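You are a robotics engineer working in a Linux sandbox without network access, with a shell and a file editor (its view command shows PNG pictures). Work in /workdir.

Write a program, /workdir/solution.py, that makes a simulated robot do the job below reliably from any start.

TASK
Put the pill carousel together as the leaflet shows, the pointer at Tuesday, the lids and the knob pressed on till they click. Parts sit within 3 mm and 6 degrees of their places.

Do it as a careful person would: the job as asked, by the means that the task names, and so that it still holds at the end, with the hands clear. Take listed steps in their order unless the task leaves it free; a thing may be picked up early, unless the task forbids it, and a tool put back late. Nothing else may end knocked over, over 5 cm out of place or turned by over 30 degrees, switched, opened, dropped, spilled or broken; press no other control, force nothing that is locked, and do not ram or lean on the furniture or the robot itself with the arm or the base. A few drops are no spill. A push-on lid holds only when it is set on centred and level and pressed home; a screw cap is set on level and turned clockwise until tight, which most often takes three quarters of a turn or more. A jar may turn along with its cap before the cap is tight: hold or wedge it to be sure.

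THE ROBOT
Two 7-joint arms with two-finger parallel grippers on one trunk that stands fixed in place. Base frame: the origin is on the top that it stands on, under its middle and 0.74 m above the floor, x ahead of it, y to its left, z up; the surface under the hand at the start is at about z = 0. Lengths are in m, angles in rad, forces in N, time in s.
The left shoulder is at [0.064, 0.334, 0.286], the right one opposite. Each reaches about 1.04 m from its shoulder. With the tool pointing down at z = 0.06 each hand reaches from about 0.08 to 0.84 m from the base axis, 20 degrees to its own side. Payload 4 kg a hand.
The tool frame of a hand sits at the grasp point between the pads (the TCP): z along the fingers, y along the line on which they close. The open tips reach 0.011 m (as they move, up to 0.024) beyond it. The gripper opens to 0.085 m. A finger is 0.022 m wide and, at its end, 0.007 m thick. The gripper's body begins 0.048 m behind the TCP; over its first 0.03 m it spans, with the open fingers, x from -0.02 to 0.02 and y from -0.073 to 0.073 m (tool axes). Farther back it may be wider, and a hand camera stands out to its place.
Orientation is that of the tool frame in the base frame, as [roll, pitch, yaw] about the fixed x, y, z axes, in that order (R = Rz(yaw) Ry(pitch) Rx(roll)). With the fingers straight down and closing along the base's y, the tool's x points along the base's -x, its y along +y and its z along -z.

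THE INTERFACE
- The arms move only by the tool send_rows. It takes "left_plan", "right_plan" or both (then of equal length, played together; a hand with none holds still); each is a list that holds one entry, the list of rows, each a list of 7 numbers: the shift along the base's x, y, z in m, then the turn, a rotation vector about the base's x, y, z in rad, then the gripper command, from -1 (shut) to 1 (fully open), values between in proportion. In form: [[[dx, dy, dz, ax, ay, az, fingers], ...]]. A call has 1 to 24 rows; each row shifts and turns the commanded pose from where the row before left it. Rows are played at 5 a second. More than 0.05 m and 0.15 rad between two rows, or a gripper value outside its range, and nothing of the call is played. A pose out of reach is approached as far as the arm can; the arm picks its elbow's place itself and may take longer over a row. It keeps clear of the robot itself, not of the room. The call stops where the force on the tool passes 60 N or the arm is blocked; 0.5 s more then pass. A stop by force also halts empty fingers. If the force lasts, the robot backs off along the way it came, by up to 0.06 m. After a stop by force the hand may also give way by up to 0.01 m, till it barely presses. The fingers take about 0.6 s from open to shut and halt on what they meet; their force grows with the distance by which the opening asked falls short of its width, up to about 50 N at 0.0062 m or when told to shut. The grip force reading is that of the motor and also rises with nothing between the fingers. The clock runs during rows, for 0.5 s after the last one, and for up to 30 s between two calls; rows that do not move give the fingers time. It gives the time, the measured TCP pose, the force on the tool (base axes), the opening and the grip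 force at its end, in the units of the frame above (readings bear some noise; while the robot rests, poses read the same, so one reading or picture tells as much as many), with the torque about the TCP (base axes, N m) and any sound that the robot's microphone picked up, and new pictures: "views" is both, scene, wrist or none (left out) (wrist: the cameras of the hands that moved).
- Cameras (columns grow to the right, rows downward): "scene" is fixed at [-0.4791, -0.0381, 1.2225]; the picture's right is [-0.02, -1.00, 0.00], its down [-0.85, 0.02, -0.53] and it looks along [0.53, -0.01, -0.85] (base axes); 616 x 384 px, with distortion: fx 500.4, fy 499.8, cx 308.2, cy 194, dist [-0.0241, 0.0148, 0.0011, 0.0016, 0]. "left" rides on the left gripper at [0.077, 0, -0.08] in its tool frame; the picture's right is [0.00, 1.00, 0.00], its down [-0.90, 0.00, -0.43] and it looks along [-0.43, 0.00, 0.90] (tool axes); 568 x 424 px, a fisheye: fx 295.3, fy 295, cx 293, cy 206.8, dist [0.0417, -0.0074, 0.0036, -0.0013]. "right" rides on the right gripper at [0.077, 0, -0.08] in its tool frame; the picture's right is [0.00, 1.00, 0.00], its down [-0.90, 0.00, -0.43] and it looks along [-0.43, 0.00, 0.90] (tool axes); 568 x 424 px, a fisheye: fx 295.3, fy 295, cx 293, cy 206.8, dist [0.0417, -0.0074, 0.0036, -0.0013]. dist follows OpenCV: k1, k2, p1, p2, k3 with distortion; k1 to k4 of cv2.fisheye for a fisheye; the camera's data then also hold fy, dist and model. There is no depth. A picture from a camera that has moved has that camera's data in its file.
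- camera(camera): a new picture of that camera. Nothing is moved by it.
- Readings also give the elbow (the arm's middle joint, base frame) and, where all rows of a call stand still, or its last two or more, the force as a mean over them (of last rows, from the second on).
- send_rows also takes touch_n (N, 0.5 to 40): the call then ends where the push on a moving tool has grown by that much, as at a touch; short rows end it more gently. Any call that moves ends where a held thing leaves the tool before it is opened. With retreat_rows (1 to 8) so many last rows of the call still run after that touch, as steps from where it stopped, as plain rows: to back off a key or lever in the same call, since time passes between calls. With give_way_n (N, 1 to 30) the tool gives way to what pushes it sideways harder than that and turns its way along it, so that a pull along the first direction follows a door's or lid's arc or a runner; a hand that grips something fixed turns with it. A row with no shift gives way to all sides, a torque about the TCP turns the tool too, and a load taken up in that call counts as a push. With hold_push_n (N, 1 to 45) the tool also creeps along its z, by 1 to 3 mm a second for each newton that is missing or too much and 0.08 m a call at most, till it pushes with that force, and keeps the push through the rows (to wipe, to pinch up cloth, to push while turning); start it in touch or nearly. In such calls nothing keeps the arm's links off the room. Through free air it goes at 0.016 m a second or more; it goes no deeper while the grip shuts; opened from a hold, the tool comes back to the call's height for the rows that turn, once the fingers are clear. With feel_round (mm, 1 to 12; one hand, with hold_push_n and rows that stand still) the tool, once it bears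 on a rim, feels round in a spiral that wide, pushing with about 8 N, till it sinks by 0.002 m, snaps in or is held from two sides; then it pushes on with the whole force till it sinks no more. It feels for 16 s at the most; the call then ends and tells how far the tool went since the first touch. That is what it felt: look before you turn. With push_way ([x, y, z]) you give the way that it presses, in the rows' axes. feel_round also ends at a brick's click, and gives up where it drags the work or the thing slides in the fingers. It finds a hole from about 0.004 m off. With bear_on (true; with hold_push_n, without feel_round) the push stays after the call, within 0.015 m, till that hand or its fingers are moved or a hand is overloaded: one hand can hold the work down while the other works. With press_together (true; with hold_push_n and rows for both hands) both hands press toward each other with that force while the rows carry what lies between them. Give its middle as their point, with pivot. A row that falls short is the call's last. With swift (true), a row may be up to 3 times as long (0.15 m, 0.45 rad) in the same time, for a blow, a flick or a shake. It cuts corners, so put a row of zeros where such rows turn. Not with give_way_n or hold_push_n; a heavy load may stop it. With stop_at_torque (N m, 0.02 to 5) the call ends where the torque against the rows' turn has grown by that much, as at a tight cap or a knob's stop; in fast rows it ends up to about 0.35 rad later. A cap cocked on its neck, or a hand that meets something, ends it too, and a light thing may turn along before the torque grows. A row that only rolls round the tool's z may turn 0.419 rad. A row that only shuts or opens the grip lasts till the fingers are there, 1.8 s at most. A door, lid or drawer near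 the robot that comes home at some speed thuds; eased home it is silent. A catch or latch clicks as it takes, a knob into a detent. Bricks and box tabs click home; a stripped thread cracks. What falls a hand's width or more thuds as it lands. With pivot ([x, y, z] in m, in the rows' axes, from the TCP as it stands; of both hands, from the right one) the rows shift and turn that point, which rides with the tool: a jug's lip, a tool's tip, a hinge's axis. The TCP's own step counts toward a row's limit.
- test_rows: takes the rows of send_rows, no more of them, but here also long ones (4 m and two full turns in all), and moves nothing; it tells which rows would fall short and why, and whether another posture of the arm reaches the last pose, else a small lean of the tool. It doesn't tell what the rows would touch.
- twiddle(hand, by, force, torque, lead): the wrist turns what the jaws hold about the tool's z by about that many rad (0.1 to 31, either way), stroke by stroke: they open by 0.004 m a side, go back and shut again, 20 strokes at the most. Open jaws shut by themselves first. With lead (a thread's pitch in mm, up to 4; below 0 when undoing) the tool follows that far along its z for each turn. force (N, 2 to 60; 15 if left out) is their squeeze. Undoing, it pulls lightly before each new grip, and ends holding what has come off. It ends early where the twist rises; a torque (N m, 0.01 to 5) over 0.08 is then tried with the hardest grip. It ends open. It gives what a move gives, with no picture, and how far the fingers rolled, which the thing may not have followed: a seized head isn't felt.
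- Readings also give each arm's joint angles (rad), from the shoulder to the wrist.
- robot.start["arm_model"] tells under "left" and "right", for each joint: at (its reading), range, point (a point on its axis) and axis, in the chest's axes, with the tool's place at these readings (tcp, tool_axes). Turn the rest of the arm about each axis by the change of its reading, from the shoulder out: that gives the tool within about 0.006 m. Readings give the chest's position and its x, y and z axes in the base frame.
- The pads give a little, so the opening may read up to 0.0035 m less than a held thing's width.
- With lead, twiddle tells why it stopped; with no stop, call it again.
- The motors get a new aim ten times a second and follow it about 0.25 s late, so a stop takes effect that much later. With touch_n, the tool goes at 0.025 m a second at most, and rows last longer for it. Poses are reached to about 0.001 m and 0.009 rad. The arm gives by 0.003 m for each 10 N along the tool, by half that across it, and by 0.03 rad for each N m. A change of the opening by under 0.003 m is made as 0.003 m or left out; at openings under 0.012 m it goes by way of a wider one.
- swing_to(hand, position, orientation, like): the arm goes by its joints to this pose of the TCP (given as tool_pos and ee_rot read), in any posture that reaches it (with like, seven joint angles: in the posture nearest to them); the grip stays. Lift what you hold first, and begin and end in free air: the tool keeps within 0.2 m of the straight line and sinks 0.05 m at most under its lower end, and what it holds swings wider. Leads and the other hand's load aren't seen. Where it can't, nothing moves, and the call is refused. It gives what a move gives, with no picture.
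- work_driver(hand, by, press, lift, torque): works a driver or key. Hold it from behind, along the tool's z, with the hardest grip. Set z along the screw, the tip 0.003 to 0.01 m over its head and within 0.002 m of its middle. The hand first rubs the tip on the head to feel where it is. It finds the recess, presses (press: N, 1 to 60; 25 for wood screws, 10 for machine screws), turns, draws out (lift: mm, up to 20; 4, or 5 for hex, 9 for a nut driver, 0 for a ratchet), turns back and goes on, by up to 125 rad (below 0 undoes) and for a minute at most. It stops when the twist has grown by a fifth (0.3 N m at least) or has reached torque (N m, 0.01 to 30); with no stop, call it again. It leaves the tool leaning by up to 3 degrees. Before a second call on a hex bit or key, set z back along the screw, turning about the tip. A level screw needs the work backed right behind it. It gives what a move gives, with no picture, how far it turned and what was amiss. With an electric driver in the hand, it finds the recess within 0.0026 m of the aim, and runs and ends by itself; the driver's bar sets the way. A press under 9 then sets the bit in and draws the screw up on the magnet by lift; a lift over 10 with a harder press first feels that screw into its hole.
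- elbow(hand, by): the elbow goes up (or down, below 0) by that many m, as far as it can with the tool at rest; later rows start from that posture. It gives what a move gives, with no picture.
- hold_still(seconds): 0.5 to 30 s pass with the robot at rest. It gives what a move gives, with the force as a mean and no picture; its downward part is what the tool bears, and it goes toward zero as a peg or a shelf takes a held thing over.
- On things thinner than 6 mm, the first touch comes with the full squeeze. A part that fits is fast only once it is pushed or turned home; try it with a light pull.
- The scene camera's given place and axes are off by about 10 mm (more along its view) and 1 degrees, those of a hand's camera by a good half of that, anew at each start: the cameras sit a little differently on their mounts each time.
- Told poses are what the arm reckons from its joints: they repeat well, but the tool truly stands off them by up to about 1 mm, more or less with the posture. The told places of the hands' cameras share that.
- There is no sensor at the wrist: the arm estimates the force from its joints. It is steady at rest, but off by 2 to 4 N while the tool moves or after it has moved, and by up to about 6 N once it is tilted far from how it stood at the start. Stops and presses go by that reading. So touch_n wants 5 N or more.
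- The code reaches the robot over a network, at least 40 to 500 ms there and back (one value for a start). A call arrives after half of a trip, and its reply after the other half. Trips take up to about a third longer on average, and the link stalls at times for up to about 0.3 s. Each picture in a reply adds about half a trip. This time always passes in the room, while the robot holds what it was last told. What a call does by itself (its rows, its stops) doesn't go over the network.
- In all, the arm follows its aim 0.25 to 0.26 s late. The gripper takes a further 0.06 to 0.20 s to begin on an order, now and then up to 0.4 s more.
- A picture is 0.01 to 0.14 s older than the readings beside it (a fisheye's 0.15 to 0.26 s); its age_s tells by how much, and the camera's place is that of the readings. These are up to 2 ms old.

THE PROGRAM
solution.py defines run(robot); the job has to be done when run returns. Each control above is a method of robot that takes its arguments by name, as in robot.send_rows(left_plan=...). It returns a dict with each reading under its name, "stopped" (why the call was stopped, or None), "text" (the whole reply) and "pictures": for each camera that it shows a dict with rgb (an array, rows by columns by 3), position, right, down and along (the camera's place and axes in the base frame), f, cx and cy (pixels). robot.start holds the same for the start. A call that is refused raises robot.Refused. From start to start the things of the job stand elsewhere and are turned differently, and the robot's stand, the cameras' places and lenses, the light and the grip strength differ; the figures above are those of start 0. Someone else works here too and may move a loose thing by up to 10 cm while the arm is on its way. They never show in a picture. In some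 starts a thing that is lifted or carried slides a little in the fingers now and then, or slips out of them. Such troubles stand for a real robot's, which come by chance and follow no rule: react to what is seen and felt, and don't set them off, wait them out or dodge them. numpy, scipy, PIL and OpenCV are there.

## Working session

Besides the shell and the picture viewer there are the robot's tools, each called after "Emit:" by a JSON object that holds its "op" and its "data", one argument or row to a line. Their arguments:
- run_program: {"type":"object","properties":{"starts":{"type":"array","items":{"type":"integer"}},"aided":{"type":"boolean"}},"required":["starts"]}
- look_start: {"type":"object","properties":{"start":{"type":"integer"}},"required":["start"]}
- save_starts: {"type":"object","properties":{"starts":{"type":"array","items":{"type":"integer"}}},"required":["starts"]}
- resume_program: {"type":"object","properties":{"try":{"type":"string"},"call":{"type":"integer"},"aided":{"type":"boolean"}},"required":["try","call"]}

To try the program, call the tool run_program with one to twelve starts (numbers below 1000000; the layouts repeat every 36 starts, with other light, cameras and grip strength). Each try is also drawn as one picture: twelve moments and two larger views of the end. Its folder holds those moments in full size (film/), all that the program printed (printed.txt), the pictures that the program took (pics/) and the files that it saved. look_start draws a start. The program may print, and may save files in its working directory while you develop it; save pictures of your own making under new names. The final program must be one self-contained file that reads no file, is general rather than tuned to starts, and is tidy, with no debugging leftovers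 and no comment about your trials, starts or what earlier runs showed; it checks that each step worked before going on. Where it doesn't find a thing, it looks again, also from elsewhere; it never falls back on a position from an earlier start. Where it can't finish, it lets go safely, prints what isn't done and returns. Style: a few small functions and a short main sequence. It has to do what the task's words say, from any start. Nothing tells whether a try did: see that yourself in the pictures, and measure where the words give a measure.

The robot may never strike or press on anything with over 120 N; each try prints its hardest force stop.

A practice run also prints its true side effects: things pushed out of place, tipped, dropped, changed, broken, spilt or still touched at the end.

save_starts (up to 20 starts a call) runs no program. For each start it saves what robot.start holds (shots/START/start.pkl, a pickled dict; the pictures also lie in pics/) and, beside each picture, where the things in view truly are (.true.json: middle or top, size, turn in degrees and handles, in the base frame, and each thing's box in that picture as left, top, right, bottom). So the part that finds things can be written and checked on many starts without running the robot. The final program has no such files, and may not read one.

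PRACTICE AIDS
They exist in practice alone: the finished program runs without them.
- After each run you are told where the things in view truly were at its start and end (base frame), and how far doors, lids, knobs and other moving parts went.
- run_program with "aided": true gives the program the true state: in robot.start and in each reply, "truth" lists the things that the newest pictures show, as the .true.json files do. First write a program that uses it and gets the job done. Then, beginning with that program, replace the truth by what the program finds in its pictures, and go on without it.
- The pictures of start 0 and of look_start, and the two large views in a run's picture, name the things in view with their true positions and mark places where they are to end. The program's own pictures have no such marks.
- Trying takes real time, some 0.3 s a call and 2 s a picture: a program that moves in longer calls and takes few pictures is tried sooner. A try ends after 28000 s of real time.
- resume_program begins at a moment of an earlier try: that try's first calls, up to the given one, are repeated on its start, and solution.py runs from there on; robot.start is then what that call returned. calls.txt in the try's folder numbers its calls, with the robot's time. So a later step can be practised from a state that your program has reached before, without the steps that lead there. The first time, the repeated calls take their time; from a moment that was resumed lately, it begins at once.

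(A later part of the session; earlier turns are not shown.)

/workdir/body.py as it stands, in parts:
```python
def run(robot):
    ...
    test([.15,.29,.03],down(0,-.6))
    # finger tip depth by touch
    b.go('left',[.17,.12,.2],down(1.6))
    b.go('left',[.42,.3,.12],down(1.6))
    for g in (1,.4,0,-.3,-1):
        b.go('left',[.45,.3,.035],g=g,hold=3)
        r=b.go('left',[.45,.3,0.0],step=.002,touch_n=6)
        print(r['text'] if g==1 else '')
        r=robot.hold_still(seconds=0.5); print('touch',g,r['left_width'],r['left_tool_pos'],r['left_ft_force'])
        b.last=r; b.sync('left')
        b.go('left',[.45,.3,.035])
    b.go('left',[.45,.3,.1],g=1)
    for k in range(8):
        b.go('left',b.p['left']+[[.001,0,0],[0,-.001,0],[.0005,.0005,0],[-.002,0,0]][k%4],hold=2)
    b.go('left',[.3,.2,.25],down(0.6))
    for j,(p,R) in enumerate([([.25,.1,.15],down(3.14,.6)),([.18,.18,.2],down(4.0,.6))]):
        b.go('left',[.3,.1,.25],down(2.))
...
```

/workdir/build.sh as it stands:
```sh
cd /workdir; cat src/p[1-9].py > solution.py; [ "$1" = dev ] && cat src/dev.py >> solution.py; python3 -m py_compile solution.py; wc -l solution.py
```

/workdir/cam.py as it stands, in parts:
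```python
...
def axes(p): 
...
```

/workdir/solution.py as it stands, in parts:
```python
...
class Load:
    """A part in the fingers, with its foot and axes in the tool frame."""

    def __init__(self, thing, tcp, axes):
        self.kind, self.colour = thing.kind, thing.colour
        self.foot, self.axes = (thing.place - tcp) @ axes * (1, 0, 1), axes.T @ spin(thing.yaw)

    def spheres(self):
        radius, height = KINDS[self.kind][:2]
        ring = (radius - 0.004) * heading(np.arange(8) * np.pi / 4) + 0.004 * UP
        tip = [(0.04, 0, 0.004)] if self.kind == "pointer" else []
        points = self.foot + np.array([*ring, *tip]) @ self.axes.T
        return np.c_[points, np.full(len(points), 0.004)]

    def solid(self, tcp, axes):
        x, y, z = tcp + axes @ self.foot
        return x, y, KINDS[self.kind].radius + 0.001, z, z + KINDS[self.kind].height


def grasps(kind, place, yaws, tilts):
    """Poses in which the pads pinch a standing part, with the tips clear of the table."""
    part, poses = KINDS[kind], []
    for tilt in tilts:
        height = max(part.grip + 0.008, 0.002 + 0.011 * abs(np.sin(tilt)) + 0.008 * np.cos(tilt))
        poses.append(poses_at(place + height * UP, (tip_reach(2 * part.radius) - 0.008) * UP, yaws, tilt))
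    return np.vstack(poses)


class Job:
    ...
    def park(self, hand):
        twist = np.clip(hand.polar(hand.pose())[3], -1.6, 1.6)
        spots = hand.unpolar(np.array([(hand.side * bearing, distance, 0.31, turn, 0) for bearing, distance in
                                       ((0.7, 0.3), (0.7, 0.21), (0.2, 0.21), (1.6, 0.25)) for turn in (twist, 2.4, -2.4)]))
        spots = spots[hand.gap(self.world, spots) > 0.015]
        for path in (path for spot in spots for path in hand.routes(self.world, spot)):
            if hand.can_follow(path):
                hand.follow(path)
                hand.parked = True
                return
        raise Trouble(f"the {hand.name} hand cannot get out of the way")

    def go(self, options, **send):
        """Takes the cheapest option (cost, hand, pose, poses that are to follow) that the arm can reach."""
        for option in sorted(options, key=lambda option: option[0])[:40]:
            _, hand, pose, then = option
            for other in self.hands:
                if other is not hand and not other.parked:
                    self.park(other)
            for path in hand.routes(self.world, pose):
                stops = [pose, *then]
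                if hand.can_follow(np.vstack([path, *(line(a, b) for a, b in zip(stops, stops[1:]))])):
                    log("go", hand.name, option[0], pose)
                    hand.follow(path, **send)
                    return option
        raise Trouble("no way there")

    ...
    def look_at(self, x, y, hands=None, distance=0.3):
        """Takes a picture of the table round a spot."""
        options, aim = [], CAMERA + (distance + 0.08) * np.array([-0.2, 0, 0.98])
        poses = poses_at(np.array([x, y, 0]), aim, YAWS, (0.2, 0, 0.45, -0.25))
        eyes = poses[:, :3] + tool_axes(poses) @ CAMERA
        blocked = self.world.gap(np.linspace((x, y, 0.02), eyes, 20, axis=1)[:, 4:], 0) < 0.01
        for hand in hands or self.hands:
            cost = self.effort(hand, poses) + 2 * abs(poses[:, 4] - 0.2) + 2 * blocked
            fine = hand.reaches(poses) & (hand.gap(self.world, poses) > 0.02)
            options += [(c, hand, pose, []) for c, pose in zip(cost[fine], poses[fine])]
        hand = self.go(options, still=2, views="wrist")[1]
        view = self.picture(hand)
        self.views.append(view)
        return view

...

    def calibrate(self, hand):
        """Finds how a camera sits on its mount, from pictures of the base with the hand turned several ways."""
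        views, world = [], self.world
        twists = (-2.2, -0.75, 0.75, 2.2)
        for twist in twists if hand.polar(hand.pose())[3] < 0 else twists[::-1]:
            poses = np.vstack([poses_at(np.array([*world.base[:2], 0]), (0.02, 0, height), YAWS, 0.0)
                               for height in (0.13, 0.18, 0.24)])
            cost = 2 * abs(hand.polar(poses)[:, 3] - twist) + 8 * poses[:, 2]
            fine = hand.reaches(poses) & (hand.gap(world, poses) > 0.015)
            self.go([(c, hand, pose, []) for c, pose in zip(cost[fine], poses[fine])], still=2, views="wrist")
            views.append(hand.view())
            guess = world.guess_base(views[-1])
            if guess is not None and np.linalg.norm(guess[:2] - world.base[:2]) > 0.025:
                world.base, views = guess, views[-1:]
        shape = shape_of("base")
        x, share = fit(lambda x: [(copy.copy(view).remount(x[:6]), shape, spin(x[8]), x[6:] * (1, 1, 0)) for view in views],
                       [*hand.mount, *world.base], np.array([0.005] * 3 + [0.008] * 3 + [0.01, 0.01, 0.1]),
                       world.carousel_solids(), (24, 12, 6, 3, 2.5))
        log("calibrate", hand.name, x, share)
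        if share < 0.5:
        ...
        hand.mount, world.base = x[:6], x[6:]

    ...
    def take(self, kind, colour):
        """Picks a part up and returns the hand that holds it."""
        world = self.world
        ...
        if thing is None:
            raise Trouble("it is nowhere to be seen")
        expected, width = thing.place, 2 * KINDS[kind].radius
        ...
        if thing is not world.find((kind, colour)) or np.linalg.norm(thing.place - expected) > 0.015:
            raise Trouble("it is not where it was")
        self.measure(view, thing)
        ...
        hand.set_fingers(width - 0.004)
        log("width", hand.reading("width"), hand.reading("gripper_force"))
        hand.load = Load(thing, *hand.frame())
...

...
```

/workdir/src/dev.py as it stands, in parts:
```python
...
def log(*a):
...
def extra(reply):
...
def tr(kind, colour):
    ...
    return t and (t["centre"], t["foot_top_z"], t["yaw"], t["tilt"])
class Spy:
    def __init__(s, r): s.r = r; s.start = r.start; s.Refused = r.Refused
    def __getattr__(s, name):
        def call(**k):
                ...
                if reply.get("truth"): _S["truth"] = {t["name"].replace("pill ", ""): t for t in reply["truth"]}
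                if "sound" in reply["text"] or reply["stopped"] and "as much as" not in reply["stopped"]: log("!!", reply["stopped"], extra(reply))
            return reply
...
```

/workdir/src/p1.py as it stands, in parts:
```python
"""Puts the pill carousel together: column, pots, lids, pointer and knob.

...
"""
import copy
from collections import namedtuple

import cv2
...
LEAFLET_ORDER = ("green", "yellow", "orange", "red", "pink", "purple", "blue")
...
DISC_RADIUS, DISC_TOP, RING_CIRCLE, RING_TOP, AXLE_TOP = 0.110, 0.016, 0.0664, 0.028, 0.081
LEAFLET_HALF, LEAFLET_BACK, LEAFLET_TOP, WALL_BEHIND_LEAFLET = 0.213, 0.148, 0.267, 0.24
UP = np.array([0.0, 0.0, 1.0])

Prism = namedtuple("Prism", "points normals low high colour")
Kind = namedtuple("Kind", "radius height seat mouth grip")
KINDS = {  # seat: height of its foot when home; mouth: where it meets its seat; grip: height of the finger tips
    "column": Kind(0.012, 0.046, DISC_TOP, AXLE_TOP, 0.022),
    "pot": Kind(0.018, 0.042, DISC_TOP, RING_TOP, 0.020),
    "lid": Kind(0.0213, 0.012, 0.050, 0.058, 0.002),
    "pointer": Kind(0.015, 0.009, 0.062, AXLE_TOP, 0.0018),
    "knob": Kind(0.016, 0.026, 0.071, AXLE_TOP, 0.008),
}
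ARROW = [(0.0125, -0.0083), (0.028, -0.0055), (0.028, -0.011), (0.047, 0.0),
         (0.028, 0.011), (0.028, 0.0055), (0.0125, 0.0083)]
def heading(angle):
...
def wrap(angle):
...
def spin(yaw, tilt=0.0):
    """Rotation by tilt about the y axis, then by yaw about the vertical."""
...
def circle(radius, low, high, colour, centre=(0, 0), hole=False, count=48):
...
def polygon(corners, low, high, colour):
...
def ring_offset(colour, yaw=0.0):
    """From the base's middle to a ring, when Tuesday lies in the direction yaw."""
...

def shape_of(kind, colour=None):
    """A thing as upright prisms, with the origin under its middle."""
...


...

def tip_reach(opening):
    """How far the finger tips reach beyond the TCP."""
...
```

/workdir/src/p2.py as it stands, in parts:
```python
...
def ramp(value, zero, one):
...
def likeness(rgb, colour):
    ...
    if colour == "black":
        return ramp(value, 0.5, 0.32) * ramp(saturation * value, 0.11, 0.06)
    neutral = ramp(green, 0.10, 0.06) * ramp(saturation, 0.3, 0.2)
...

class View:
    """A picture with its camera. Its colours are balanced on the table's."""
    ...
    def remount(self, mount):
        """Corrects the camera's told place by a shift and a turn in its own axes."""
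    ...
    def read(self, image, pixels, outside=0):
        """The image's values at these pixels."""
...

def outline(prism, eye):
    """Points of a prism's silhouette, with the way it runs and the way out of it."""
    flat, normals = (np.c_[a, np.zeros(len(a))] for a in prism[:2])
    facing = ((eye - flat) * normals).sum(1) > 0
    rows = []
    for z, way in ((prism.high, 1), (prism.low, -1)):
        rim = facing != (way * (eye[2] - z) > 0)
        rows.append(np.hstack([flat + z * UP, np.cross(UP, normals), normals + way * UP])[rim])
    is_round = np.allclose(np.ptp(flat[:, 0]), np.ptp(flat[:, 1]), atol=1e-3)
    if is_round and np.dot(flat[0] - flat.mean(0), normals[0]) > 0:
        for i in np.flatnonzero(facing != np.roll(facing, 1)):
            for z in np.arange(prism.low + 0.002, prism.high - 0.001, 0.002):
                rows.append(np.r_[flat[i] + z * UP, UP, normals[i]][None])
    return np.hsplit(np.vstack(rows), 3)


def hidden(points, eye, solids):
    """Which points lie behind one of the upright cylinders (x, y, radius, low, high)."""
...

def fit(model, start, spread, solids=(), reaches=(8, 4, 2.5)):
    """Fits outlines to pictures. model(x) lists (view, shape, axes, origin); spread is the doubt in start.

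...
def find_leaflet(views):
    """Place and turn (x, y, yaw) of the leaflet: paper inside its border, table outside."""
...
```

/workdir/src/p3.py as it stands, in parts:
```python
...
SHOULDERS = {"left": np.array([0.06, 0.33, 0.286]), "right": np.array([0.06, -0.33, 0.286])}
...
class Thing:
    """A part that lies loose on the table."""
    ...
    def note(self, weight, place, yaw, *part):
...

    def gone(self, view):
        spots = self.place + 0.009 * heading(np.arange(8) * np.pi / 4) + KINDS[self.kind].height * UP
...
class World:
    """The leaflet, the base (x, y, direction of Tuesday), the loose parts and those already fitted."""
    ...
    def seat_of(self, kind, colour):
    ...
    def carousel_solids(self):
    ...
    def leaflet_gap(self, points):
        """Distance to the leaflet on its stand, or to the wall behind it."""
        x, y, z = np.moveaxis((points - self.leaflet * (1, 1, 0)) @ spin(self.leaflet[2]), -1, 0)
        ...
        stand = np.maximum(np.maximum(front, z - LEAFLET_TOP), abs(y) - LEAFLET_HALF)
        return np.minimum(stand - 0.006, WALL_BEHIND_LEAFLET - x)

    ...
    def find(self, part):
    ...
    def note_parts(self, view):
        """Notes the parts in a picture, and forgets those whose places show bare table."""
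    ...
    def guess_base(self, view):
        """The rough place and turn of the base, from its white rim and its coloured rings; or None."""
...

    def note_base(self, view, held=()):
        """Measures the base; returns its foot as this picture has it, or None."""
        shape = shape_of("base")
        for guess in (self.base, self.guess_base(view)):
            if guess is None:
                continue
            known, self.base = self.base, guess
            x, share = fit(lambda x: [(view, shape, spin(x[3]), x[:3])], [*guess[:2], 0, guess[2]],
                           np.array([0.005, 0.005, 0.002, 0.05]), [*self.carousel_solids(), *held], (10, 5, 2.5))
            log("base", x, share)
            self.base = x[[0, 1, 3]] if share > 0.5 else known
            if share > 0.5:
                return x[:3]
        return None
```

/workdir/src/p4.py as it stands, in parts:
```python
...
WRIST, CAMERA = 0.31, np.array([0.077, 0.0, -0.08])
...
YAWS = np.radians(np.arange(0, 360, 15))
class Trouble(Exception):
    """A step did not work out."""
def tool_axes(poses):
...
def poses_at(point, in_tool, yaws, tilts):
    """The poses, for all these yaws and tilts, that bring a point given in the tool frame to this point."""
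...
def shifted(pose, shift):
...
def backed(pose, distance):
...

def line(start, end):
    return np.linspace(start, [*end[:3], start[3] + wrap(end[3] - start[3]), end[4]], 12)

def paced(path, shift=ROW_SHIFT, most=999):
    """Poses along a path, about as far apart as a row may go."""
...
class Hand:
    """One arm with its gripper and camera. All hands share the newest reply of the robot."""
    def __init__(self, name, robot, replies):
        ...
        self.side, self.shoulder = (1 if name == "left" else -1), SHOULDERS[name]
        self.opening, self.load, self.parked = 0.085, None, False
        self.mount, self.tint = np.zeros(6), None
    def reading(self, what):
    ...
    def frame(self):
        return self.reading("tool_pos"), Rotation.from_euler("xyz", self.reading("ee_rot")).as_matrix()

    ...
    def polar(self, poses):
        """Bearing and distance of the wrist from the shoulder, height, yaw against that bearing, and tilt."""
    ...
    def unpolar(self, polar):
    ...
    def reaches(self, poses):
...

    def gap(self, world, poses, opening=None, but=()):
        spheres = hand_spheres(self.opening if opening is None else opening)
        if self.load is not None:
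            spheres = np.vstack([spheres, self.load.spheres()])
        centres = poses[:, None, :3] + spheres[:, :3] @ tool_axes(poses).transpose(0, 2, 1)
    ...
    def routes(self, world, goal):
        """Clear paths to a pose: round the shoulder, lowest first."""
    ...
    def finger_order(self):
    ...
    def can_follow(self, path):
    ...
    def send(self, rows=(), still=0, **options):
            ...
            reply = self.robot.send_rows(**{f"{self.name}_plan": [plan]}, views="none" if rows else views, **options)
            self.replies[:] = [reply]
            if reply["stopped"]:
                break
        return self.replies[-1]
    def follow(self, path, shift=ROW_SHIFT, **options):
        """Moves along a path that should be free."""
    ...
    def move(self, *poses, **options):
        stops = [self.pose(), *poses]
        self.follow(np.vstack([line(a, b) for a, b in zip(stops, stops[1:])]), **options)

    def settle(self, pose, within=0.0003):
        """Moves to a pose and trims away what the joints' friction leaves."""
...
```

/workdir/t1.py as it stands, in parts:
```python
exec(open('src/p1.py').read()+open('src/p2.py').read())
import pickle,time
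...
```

```bash
cd /workdir && python3 - <<'EOF'
s=open('src/p1.py').read()
s=s.replace('Prism = namedtuple("Prism", "points normals low high colour")','Prism = namedtuple("Prism", "points normals low high colour taper", defaults=[1.0])')
a=s.index('def shape_of('); b=s.index('def tip_reach')
s=s[:a]+'''def shape_of(kind, colour=None, held=False):
    """What shows well of a thing, as upright prisms, with the origin under its middle."""
    if kind == "base":
        rings = [circle(radius, DISC_TOP, RING_TOP, day, ring_offset(day)[:2], hole, 36)
                 for day in DAYS for radius, hole in ((0.0221, False), (0.0191, True))]
        return rings + [circle(DISC_RADIUS, 0, DISC_TOP, "white", count=120)]
    radius, height = KINDS[kind][:2]
    body = circle(radius, 0, height, colour)
    if kind == "knob":
        return [body._replace(taper=0.6) if held else body._replace(low=height)]
    if kind == "pointer":
        return [body._replace(points=body.points[5:-4], normals=body.normals[5:-4]), polygon(ARROW, 0, height, colour)]
    if kind == "column":
        return [body, circle(0.0054, height, height, "black", count=24)]
    return [body]


def corners_of(shape):
    return np.vstack([np.c_[p.points * scale, np.full(len(p.points), z)]
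                      for p in shape for z, scale in ((p.low, p.taper), (p.high, 1))])


'''+s[b:]
s=s.replace("Kind(0.016, 0.026,","Kind(0.0158, 0.026,")
open('src/p1.py','w').write(s)

s=open('src/p2.py').read()
a=s.index('def outline('); b=s.index('def hidden(')
s=s[:a]+'''def outline(prism, eye):
    """Points of a prism's silhouette, with the way it runs and the way out of it."""
    flat, normals = (np.c_[a, np.zeros(len(a))] for a in prism[:2])
    facing = ((eye - flat) * normals).sum(1) > 0
    rows = []
    for z, way, scale in ((prism.high, 1, 1), (prism.low, -1, prism.taper)):
        rim = facing != (way * (eye[2] - z) > 0)
        rows.append(np.hstack([flat * scale + z * UP, np.cross(UP, normals), normals + way * UP])[rim])
    outward = ((flat - flat.mean(0)) * normals).sum(1) > 0
    grazing = (facing[1:] != facing[:-1]) & ((normals[1:] * normals[:-1]).sum(1) > 0.98) & outward[1:]
    for i in np.flatnonzero(grazing & (prism.taper == 1)):
        for z in np.arange(prism.low + 0.002, prism.high - 0.001, 0.002):
            rows.append(np.r_[(flat[i] + flat[i + 1]) / 2 + z * UP, UP, normals[i]][None])
    return np.hsplit(np.vstack(rows), 3)


'''+s[b:]
s=s.replace('def fit(model, start, spread, solids=(), reaches=(8, 4, 2.5)):','def fit(model, start, spread, solids=(), reaches=(20, 10, 5, 2.5)):')
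open('src/p2.py','w').write(s)

s=open('src/p3.py').read()
s=s.replace('''        return np.minimum(stand - 0.006, WALL_BEHIND_LEAFLET - x)''','''        return np.minimum(stand - 0.006, np.minimum(WALL_BEHIND_LEAFLET - x, WALL_BESIDE_LEAFLET - abs(y)))''')
s=s.replace('or to the wall behind it','or to the walls round it')
open('src/p3.py','w').write(s)
s=open('src/p1.py').read()
s=s.replace('LEAFLET_HALF, LEAFLET_BACK, LEAFLET_TOP, WALL_BEHIND_LEAFLET = 0.213, 0.148, 0.267, 0.24','LEAFLET_HALF, LEAFLET_BACK, LEAFLET_TOP = 0.213, 0.148, 0.267\nWALL_BEHIND_LEAFLET, WALL_BESIDE_LEAFLET = 0.24, 0.72')
open('src/p1.py','w').write(s)

s=open('src/p4.py').read()
s=s.replace('self.opening, self.load, self.parked = 0.085, None, False','self.opening, self.load, self.parked, self.clicked = 0.085, None, False, False')
s=s.replace('''            self.replies[:] = [reply]
''','''            self.replies[:] = [reply]
            self.clicked |= bool(re.search("heard:.*(snap|click)", reply["text"]))
''')
a=s.index('    def settle(')
s=s[:a]+'''    def line_up(self, pose):
        """Comes down to a pose in steps that trim away what the joints' friction leaves."""
        for step, height in enumerate((0.009, 0.005, 0.003, 0.001, 0.0)):
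            self.move(shifted(pose, height * UP), shift=0.025, still=1)
            if step and np.linalg.norm(self.reading("tool_pos")[:2] - pose[:2]) < 0.0004:
                break
        log("lined up", step, 1000 * (self.reading("tool_pos") - pose[:3]))

    def lower(self, height):
        """Goes straight down until the tool touches; tells how far over the given height that was."""
        way = self.reading("tool_pos")[2] - height + 0.005
        count = int(way / 0.003) + 1
        self.send([[0.0, 0.0, float(-way / count), 0.0, 0.0, 0.0, self.finger_order()]] * count, touch_n=7)
        return self.reading("tool_pos")[2] - height

    def push(self, force, **options):
        self.send(still=4, hold_push_n=force, push_way=[0.0, 0.0, -1.0], **options)
        return self.reading("tool_pos")[2]

    def set_fingers(self, opening):
        self.opening = opening
        self.send(still=3)

    def holds(self):
        return self.reading("gripper_force") > 5 and 0.0005 < self.reading("width") - self.opening < 0.009
'''
open('src/p4.py','w').write(s)
s=open('src/p1.py').read()
s=s.replace('import copy\n','import copy\nimport re\n')
open('src/p1.py','w').write(s)
EOF
cat > src/p5.py <<'EOF'
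# ------------------------------------------------------------------ the job

FIRST_LOOKS = {"left": [(0.42, 0.36), (0.18, 0.2)], "right": [(0.42, -0.3), (0.16, -0.17)]}
MORE_LOOKS = [(0.3, 0.03), (0.2, 0.5), (0.5, 0.5), (0.02, 0.17), (0.42, 0.03), (0.2, -0.5), (0.45, -0.5), (0.62, -0.3),
              (0.02, -0.17), (-0.1, -0.05), (-0.1, 0.05), (0.6, 0.33), (0.0, 0.48), (0.0, -0.48)]
ALL_LOOKS = MORE_LOOKS + FIRST_LOOKS["left"] + FIRST_LOOKS["right"]
STEPS = ([("column", "grey")] + [(kind, day) for kind in ("pot", "lid") for day in LEAFLET_ORDER]
         + [("pointer", "black"), ("knob", "white")])
TILTS = (0, 0.3, -0.3, 0.55, -0.55, 0.8, 1.05, 1.3)
HOVER, CARRY_HEIGHT = 0.07, 0.096


class Load:
    """A part in the fingers, with its foot and axes in the tool frame."""

    def __init__(self, thing, tcp, axes):
        self.part = self.kind, self.colour = thing.part
        self.foot, self.axes = (thing.place - tcp) @ axes * (1, 0, 1), axes.T @ spin(thing.yaw)
        self.tilt = np.arctan2(self.axes[0, 2], -self.axes[2, 2])

    def nose(self):
        """Where it points, from the hand's yaw, when it is held upright."""
        x, y, _ = tool_axes(np.array([0, 0, 0, 0, self.tilt])) @ self.axes[:, 0]
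        return np.arctan2(y, x)

    def spheres(self):
        ring = (KINDS[self.kind].radius - 0.004) * heading(np.arange(8) * np.pi / 4) + 0.004 * UP
        tip = [(0.04, 0, 0.004)] if self.kind == "pointer" else []
        points = self.foot + np.array([*ring, *tip]) @ self.axes.T
        return np.c_[points, np.full(len(points), 0.004)]

    def solid(self, tcp, axes):
        x, y, z = tcp + axes @ self.foot
        return x, y, KINDS[self.kind].radius + 0.001, z, z + KINDS[self.kind].height

    def measure(self, view, tcp, axes):
        """Finds how it sits in the fingers now."""
        def model(x):
            return [(view, shape, axes @ spin(0.0, x[3]) @ self.axes @ spin(x[4]), tcp + axes @ x[:3])]

        shape = shape_of(*self.part, held=True)
        spread = np.array([0.002, 0.0007, 0.001, 0.02, 0.1 if self.kind == "pointer" else 1e-6])
        x, share = fit(model, [*self.foot, 0, 0], spread, reaches=(12, 6, 3, 2.5))
        log("load", 1000 * self.foot, 1000 * x[:3], x[3:], share, true_load(self, tcp, axes))
        if share > 0.4:
            self.foot, self.axes = x[:3], axes.T @ model(x)[0][2]
            tilt = np.arctan2(self.axes[0, 2], -self.axes[2, 2])
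            self.tilt = tilt if abs(tilt - self.tilt) > 0.04 else self.tilt


def grasps(kind, place, yaws, tilts):
    """Poses in which the pads pinch a standing part, with the tips clear of the table."""
    part, poses = KINDS[kind], []
    for tilt in tilts:
        height = max(part.grip + 0.008, 0.002 + 0.011 * abs(np.sin(tilt)) + 0.008 * np.cos(tilt))
        poses.append(poses_at(place + height * UP, (tip_reach(2 * part.radius) - 0.008) * UP, yaws, tilt))
    return np.vstack(poses)


class Job:
    def __init__(self, robot):
        self.robot, self.replies = robot, [robot.start]
        self.hands = [Hand(name, robot, self.replies) for name in SHOULDERS]
        self.views = [hand.view() for hand in self.hands] + [View(robot.start["pictures"]["scene"])]
        self.world = World(find_leaflet(self.views))
        self.failures, self.dice = 0, np.random.default_rng(0)

    # ---- getting about

    def park(self, hand):
        twist = np.clip(hand.polar(hand.pose())[3], -1.6, 1.6)
        places = ((0.7, 0.3), (0.7, 0.21), (0.2, 0.21), (1.6, 0.25))
        spots = hand.unpolar(np.array([(hand.side * bearing, distance, 0.31, turn, 0)
                                       for bearing, distance in places for turn in (twist, 2.4, -2.4)]))
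        for spot in spots[hand.gap(self.world, spots) > 0.015]:
            for path in hand.routes(self.world, spot):
                if hand.can_follow(path):
                    hand.follow(path)
                    hand.parked = True
                    return
        raise Trouble(f"the {hand.name} hand cannot get out of the way")

    def go(self, options, **send):
        """Takes the cheapest option (cost, hand, pose, poses that are to follow) that the arm can reach."""
        for _, hand, pose, then in sorted(options, key=lambda option: option[0])[:40]:
            for other in self.hands:
                if other is not hand and not other.parked:
                    self.park(other)
            for path in hand.routes(self.world, pose):
                if hand.can_follow(np.vstack([path, line(pose, *then)])):
                    log("go", hand.name, _, pose)
                    hand.follow(path, **send)
                    return hand, pose, then
        raise Trouble("there is no way to it")

    def effort(self, hand, poses):
        """A cost for the way to these poses and for awkward postures there; varied after a failure."""
        now, there = hand.polar(hand.pose()), hand.polar(poses)
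        stretch = np.linalg.norm(backed(poses, WRIST)[:, :3] - hand.shoulder, axis=1)
        awkward = 0.5 * ramp(abs(there[:, 3]), 2.2, 2.8) + 0.4 * ramp(stretch, 0.3, 0.262) + 0.6 * ramp(stretch, 0.55, 0.69)
        variety = max(self.failures - 1, 0) * self.dice.random(len(poses))
        return 0.1 * abs(there - now)[:, [0, 3]].sum(1) + 0.2 * hand.parked + awkward + variety

    # ---- looking

    def look_at(self, x, y, hands=None, distance=0.3):
        """Takes a picture of the table round a spot."""
        options, aim = [], CAMERA + (distance + 0.08) * np.array([-0.2, 0, 0.98])
        poses = poses_at(np.array([x, y, 0]), aim, YAWS, (0.2, 0, 0.45, -0.25))
        eyes = poses[:, :3] + tool_axes(poses) @ CAMERA
        blocked = self.world.gap(np.linspace((x, y, 0.02), eyes, 20, axis=1)[:, 4:], 0) < 0.01
        for hand in hands or self.hands:
            cost = self.effort(hand, poses) + 2 * abs(poses[:, 4] - 0.2) + 2 * blocked
            fine = hand.reaches(poses) & (hand.gap(self.world, poses) > 0.02)
            options += [(c, hand, pose, []) for c, pose in zip(cost[fine], poses[fine])]
        view = self.go(options, still=2, views="wrist")[0].view()
        self.world.note_base(view)
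        self.world.note_parts(view)
        self.views.append(view)
        return view

    def search(self, found, spots, hands=None):
        for spot in spots:
            if found():
                break
            with contextlib.suppress(Trouble):
                self.look_at(*spot, hands)
        return found()

    def calibrate(self, hand):
        """Finds how a camera sits on its mount, from pictures of the base with the hand turned several ways."""
        views, world = [], self.world
        way = 1 if hand.polar(hand.pose())[3] < 0 else -1
        for twist, aim in itertools.cycle([(-2.2, (0.04, 0.04, 0.19)), (-0.75, (0.0, -0.035, 0.125)),
                                           (0.75, (0.03, 0.035, 0.125)), (2.2, (0.01, -0.04, 0.19))]):
            poses = np.vstack([poses_at(np.array([*world.base[:2], up]), aim, YAWS, 0.0) for up in (0, 0.05, 0.11)])
            cost = 2 * abs(hand.polar(poses)[:, 3] - way * twist) + 8 * poses[:, 2]
            fine = hand.reaches(poses) & (hand.gap(world, poses) > 0.015)
            self.go([(c, hand, pose, []) for c, pose in zip(cost[fine], poses[fine])], still=2, views="wrist")
            views.append(hand.view())
            guess = world.guess_base(views[-1])
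            if guess is not None and np.linalg.norm(guess[:2] - world.base[:2]) > 0.025:
                world.base, views = guess, views[-1:]
            if len(views) == 4:
                break
        shape = shape_of("base")
        x, share = fit(lambda x: [(copy.copy(v).remount(x[:6]), shape, spin(x[8]), x[6:] * (1, 1, 0)) for v in views],
                       [*hand.mount, *world.base], np.array([0.005] * 3 + [0.008] * 3 + [0.01, 0.01, 0.1]),
                       world.carousel_solids(), (24, 12, 6, 3, 2.5))
        log("calibrate", hand.name, x, share, tr("base", "carousel"))
        if share > 0.7:
            hand.mount, world.base = x[:6], x[6:]
        return share > 0.7

    def survey(self):
        world = self.world
        for hand in self.hands:
            if self.search(lambda: world.base is not None or None, ALL_LOOKS, [hand]) is None:
                raise Trouble("the base is nowhere to be seen")
            while not self.calibrate(hand):
                self.failures += 1
                if self.failures > 3:
                    raise Trouble("the base cannot be measured")
                self.look_at(*world.base[:2], [hand])
            world.loose = [] if hand is self.hands[0] else world.loose
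            self.search(lambda: False, FIRST_LOOKS[hand.name], [hand])
        world.leaflet = find_leaflet(self.views)

    # ---- taking

    def seat_poses(self, hand, part, yaws, tilt):
        """Poses in which a hand holds a part in its seat, the room round the fingers there, and which will do."""
        poses = grasps(part[0], self.world.seat_of(*part), yaws, [tilt])
        gap = hand.gap(self.world, poses, 2 * KINDS[part[0]].radius + 0.008, loaded=False)
        return poses, gap, hand.reaches(poses) & (gap > 0.001) & (abs(tilt) < 0.6)

    def room_to_take(self, hand, thing, poses):
        return np.min([hand.gap(self.world, backed(poses, d), but=[thing]) for d in (0, 0.02, 0.045, HOVER)], 0)

    def grasp_options(self, thing):
        is_pointer, options = thing.kind == "pointer", []
        yaws = thing.yaw + np.radians([0, 20, -20, 180, 160, 200]) if is_pointer else YAWS
        for hand, tilt in itertools.product(self.hands, TILTS):
            poses = grasps(thing.kind, thing.place, yaws, [tilt])
            gap = self.room_to_take(hand, thing, poses)
            direct = self.seat_poses(hand, thing.part, yaws + is_pointer * (self.world.base[2] - thing.yaw), tilt)[2]
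            direct = direct if is_pointer else direct.any()
            cost = self.effort(hand, poses) + 3 * ramp(gap, 0.012, 0.0) + 2 * abs(tilt) + 2.0 * ~direct
            fine = hand.reaches(poses) & (gap > 0.002)
            options += [(c, hand, backed(pose, HOVER), [pose]) for c, pose in zip(cost[fine], poses[fine])]
        return options

    def take(self, part):
        """Picks a part up and returns the hand that holds it."""
        world, width = self.world, 2 * KINDS[part[0]].radius
        thing = self.search(lambda: world.find(part), ALL_LOOKS)
        if thing is None:
            raise Trouble("it is nowhere to be seen")
        for hand in self.hands:
            hand.opening = width + 0.016
        hand, _, (pose,) = self.go(self.grasp_options(thing), still=2, views="wrist")
        view, expected = hand.view(), thing.place
        world.note_parts(view)
        if thing is not world.find(part) or not thing.measure(view):
            world.loose = [other for other in world.loose if other is not thing]
            self.search(lambda: world.find(part), [expected[:2]], [hand])
            raise Trouble("it is not where it was")
        pose = grasps(thing.kind, thing.place, pose[3], [pose[4]])[0]
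        if np.linalg.norm(thing.place - expected) > 0.02 or self.room_to_take(hand, thing, pose[None])[0] < 0.001:
            raise Trouble("it has to be taken another way")
        hand.move(backed(pose, 0.045), pose, shift=0.018, still=1)
        hand.set_fingers(width - 0.004)
        log("width", hand.reading("width"), hand.reading("gripper_force"), 1000 * (hand.reading("tool_pos") - pose[:3]))
        hand.load = Load(thing, *hand.frame())
        world.loose.remove(thing)
        if not hand.holds():
            raise Trouble("the fingers missed it")
        hand.move(shifted(pose, 0.012 * UP), backed(shifted(pose, 0.012 * UP), HOVER), shift=0.03)
        return hand

    def let_go(self, hand, back=HOVER):
        hand.set_fingers(2 * KINDS[hand.load.kind].radius + 0.008)
        hand.load = None
        hand.move(backed(hand.pose(), back), shift=0.03)

    def set_aside(self, hand):
        """Stands the held part on a free spot from which a hand can take it to its seat."""
        world, load, options = self.world, hand.load, []
        fitters = [other for other in self.hands if self.seat_poses(other, load.part, YAWS, 0.0)[2].any()]
        for x, y in itertools.product(np.arange(0.12, 0.5, 0.03), np.arange(-0.36, 0.37, 0.03)):
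            spot = np.array([x, y, 0])
            room, upright = world.gap(spot[None] + 0.01 * UP, 0), grasps(load.kind, spot, YAWS, [0.0])
            if room > 0.045 and any(other.reaches(upright).sum() > 8 for other in fitters or self.hands):
                poses = poses_at(spot, load.foot, YAWS[::2], load.tilt)
                cost = self.effort(hand, poses) + 2 * ramp(room, 0.08, 0.04) + np.linalg.norm(spot - hand.pose()[:3])
                fine = hand.reaches(poses) & (hand.gap(world, poses, hand.opening + 0.012) > 0.002)
                options += [(c, hand, shifted(pose, HOVER * UP), [pose]) for c, pose in zip(cost[fine], poses[fine])]
        pose = self.go(options)[2][0]
        hand.move(shifted(pose, 0.01 * UP), shift=0.025)
        hand.lower(pose[2])
        thing, (tcp, axes) = Thing(), hand.frame()
        thing.note(10, (tcp + axes @ load.foot) * (1, 1, 0), pose[3] + load.nose(), *load.part)
        self.let_go(hand)
        world.loose.append(thing)

    # ---- fitting

    def seat_options(self, hand):
        """Ways to a pose from which the camera sees both the held part and its seat."""
        world, load = self.world, hand.load
        yaws = world.base[2] - load.nose() if load.kind == "pointer" else YAWS
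        poses, gap, fine = self.seat_poses(hand, load.part, yaws, load.tilt)
        above = shifted(poses, (CARRY_HEIGHT - KINDS[load.kind].seat) * UP)
        looks = shifted(above, -0.035 * heading(poses[:, 3]))
        cost = self.effort(hand, poses) + 2 * ramp(gap, 0.014, 0.002)
        fine &= hand.reaches(looks) & (hand.gap(world, looks) > 0.005)
        return [(cost[i], hand, looks[i], [above[i], poses[i]]) for i in np.flatnonzero(fine)]

    def aim(self, hand):
        """Carries the held part over its seat and returns the pose in which it is home."""
        world, load = self.world, hand.load
        for _ in range(4):
            yaw = self.go(self.seat_options(hand), still=2, views="wrist")[1][3]
            view, expected = hand.view(), world.base
            load.measure(view, *hand.frame())
            if not world.note_base(view, [load.solid(*hand.frame())]):
                self.look_at(*world.base[:2], [hand])
            elif np.linalg.norm(world.base[:2] - expected[:2]) < 0.015:
                yaw = world.base[2] - load.nose() if load.kind == "pointer" else yaw
                return poses_at(world.seat_of(*load.part), load.foot, yaw, load.tilt)[0]
        raise Trouble("the base cannot be measured")

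    def set_in(self, hand):
        """Lowers the held part into its seat, feeling round if it bears on the rim; tells whether it went in."""
        kind, home = KINDS[hand.load.kind], self.aim(hand)
        depth = kind.mouth - kind.seat
        hand.move(shifted(home, (CARRY_HEIGHT - 0.005 - kind.seat) * UP), shift=0.025)
        hand.line_up(shifted(home, (depth + 0.004) * UP))
        left = hand.lower(home[2])
        log("touch", 1000 * (hand.reading("tool_pos") - home[:3]), hand.reading("ft_force"))
        if left > 0.0045:
            left = hand.push(12, feel_round=3) - home[2]
            log("feel", 1000 * (hand.reading("tool_pos") - home[:3]), hand.reading("ft_force"), extra(self.replies[-1]))
        if not hand.holds():
            raise Trouble("it slipped from the fingers")
        if abs(left) > 0.0045:
            hand.move(shifted(home, (CARRY_HEIGHT - kind.seat) * UP), shift=0.015)
        return abs(left) <= 0.0045

    def press(self, hand, top):
        """Presses on a lid or the knob with the shut finger tips until it clicks."""
        pose = poses_at(top, tip_reach(0) * UP, hand.pose()[3], 0.0)[0]
        hand.move(shifted(pose, 0.012 * UP))
        hand.set_fingers(0.0)
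        left = hand.lower(pose[2])
        log("top", 1000 * left)
        for force in (24, 35, 45):
            if not hand.clicked:
                z = hand.push(force)
                log("press", force, 1000 * (z - pose[2]), hand.reading("ft_force"), hand.clicked)
        hand.move(shifted(pose, 0.04 * UP))

    def fit_in(self, hand):
        part, hand.clicked = hand.load.part, False
        if not any(self.set_in(hand) for _ in range(3)):
            raise Trouble("it does not go in")
        to_press = part[0] in ("lid", "knob")
        self.let_go(hand, 0.025 if to_press else 0.05)
        self.world.fitted.append(part)
        if to_press and not hand.clicked:
            self.press(hand, self.world.seat_of(*part) + KINDS[part[0]].height * UP)
        log("seat", self.world.seat_of(*part), tr(*part), hand.clicked)

    def recover(self):
        """Gets the hands empty and clear, and looks where a lost part has gone."""
        for hand in self.hands:
            load, spot = hand.load, hand.pose()[:2]
            if load is not None and hand.holds():
                hand.move(shifted(hand.pose(), max(0.14 - hand.pose()[2], 0.001) * UP), shift=0.02)
                self.set_aside(hand)
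            elif load is not None:
                self.let_go(hand)
                self.look_at(*spot, [hand])

    def do(self, part):
        self.failures = 0
        for _ in range(8):
            try:
                self.recover()
                hand = self.take(part)
                if self.seat_options(hand):
                    return self.fit_in(hand)
            except Trouble as trouble:
                print(f"{part[1]} {part[0]}: {trouble}")
                self.failures += 1
        raise Trouble("gave up")


def run(robot):
    job = Job(robot)
    job.survey()
    for step in STEPS:
        log("=====", *step)
        job.do(step)
    job.look_at(*job.world.base[:2], distance=0.2)
    for hand in job.hands:
        job.park(hand)
EOF
python3 - <<'EOF'
s=open('/workdir/src/p1.py').read()
s=s.replace('import copy\n','import contextlib\nimport copy\nimport itertools\n')
open('/workdir/src/p1.py','w').write(s)
s=open('/workdir/src/p4.py').read()
a=s.index('def line(start'); b=s.index('def paced(')
s=s[:a]+'''def line(*stops):
    """A path of straight stretches through these poses."""
    return np.vstack([stops[0], *(np.linspace(a, [*b[:3], a[3] + wrap(b[3] - a[3]), b[4]], 12)
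                                  for a, b in zip(stops, stops[1:]))])


'''+s[b:]
s=s.replace('''        stops = [self.pose(), *poses]
        self.follow(np.vstack([line(a, b) for a, b in zip(stops, stops[1:])]), **options)''','''        self.follow(line(self.pose(), *poses), **options)''')
s=s.replace('opening=None, but=()):','opening=None, but=(), loaded=True):').replace('        if self.load is not None:\n            spheres','        if loaded and self.load is not None:\n            spheres')
open('/workdir/src/p4.py','w').write(s)
s=open('/workdir/src/p3.py').read()
s=s.replace('''    def gone(self, view):''','''    def measure(self, view):
        """Refines its place from its outline; tells whether that was found."""
        shape = shape_of(*self.part)
        x, share = fit(lambda x: [(view, shape, spin(x[2]), x * (1, 1, 0))], [*self.place[:2], self.yaw],
                       np.array([0.008, 0.008, 0.2 if self.kind == "pointer" else 1e-6]))
        log("measure", self.place[:2], x, share, tr(*self.part))
        if share > 0.35:
            self.note(10, x * (1, 1, 0), x[2], *self.part)
        return share > 0.35

    def gone(self, view):''')
a=s.index('    def note_base(self')
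s=s[:a]+'''    def note_base(self, view, held=()):
        """Measures the base where it was, or else where it seems to be now; tells whether it was found."""
        shape, known = shape_of("base"), self.base
        for afresh in (False, True):
            self.base = self.guess_base(view) if afresh else known
            if self.base is not None:
                x, share = fit(lambda x: [(view, shape, spin(x[3]), x[:3])], np.insert(self.base, 2, 0),
                               np.array([0.005, 0.005, 0.002, 0.05]), [*self.carousel_solids(), *held],
                               (16, 8, 4, 2.5) if afresh else (8, 4, 2.5))
                log("base", x, share)
                if share > 0.5:
                    self.base = x[[0, 1, 3]]
                    return True
        self.base = known
        return False


'''
open('/workdir/src/p3.py','w').write(s)
s=open('/workdir/src/dev.py').read()
s=s.replace('class Spy:','''def true_load(load, tcp, axes):
    t = tr(*load.part)
    return t and (1000 * (np.r_[t[0][:2], t[1][0]] - tcp) @ axes).round(1).tolist() + [t[3]]
class Spy:''').replace('"sound" in reply["text"]','"heard" in reply["text"]')
open('/workdir/src/dev.py','w').write(s)
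EOF
sh build.sh dev; python3 t8.py
```

```text
1089 solution.py
[-0.0037 -0.0007  0.0028  0.0033  0.009  -0.0083  0.2251  0.0394  5.9628] 0.8414953271028037
[ 0.0004  0.0008 -0.0004  0.0079 -0.0075  0.0022  0.2263  0.0398  5.9685] 0.8602913709376168
('column', 'grey') [0.2338 0.2372 0.    ] 0.646551724137931
('pot', 'green') [0.4083 0.0504 0.    ] 0.7272727272727273
('pointer', 'black') [ 0.3928 -0.3774  1.0579] 0.41935483870967744
('knob', 'white') [0.4314 0.2728 0.    ] 1.0
column [ 0.2625 -0.     45.7998] [-2.1204  0.0589 44.7212] [-0.0119  0.    ] 0.9545454545454546
pot [ 0.0989 -0.     43.1994] [-2.9504 -0.133  45.0032] [-0.0032  0.    ] 0.7916666666666666
pointer [-0.5024 -0.     25.7003] [-0.9973  0.4302 24.2926] [-0.001  -0.0682] 0.71875
knob [-0.0532  0.     31.9004] [-0.2287  0.9678 27.2661] [-0.3615 -0.    ] 0.6428571428571429
```

```bash
cd /workdir && sed -i 's/return ramp(value, 0.5, 0.32) \* ramp(saturation \* value, 0.11, 0.06)/return ramp(value, 0.65, 0.45) * ramp(saturation * value, 0.13, 0.08)/' src/p2.py && python3 t8.py | sed -n 3,6p && sh build.sh dev
```

```text
('column', 'grey') [0.2338 0.2372 0.    ] 0.6551724137931034
('pot', 'green') [0.4083 0.0504 0.    ] 0.7272727272727273
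('pointer', 'black') [ 0.3928 -0.3772  1.0756] 0.6881720430107527
('knob', 'white') [0.4314 0.2728 0.    ] 1.0
1089 solution.py
```

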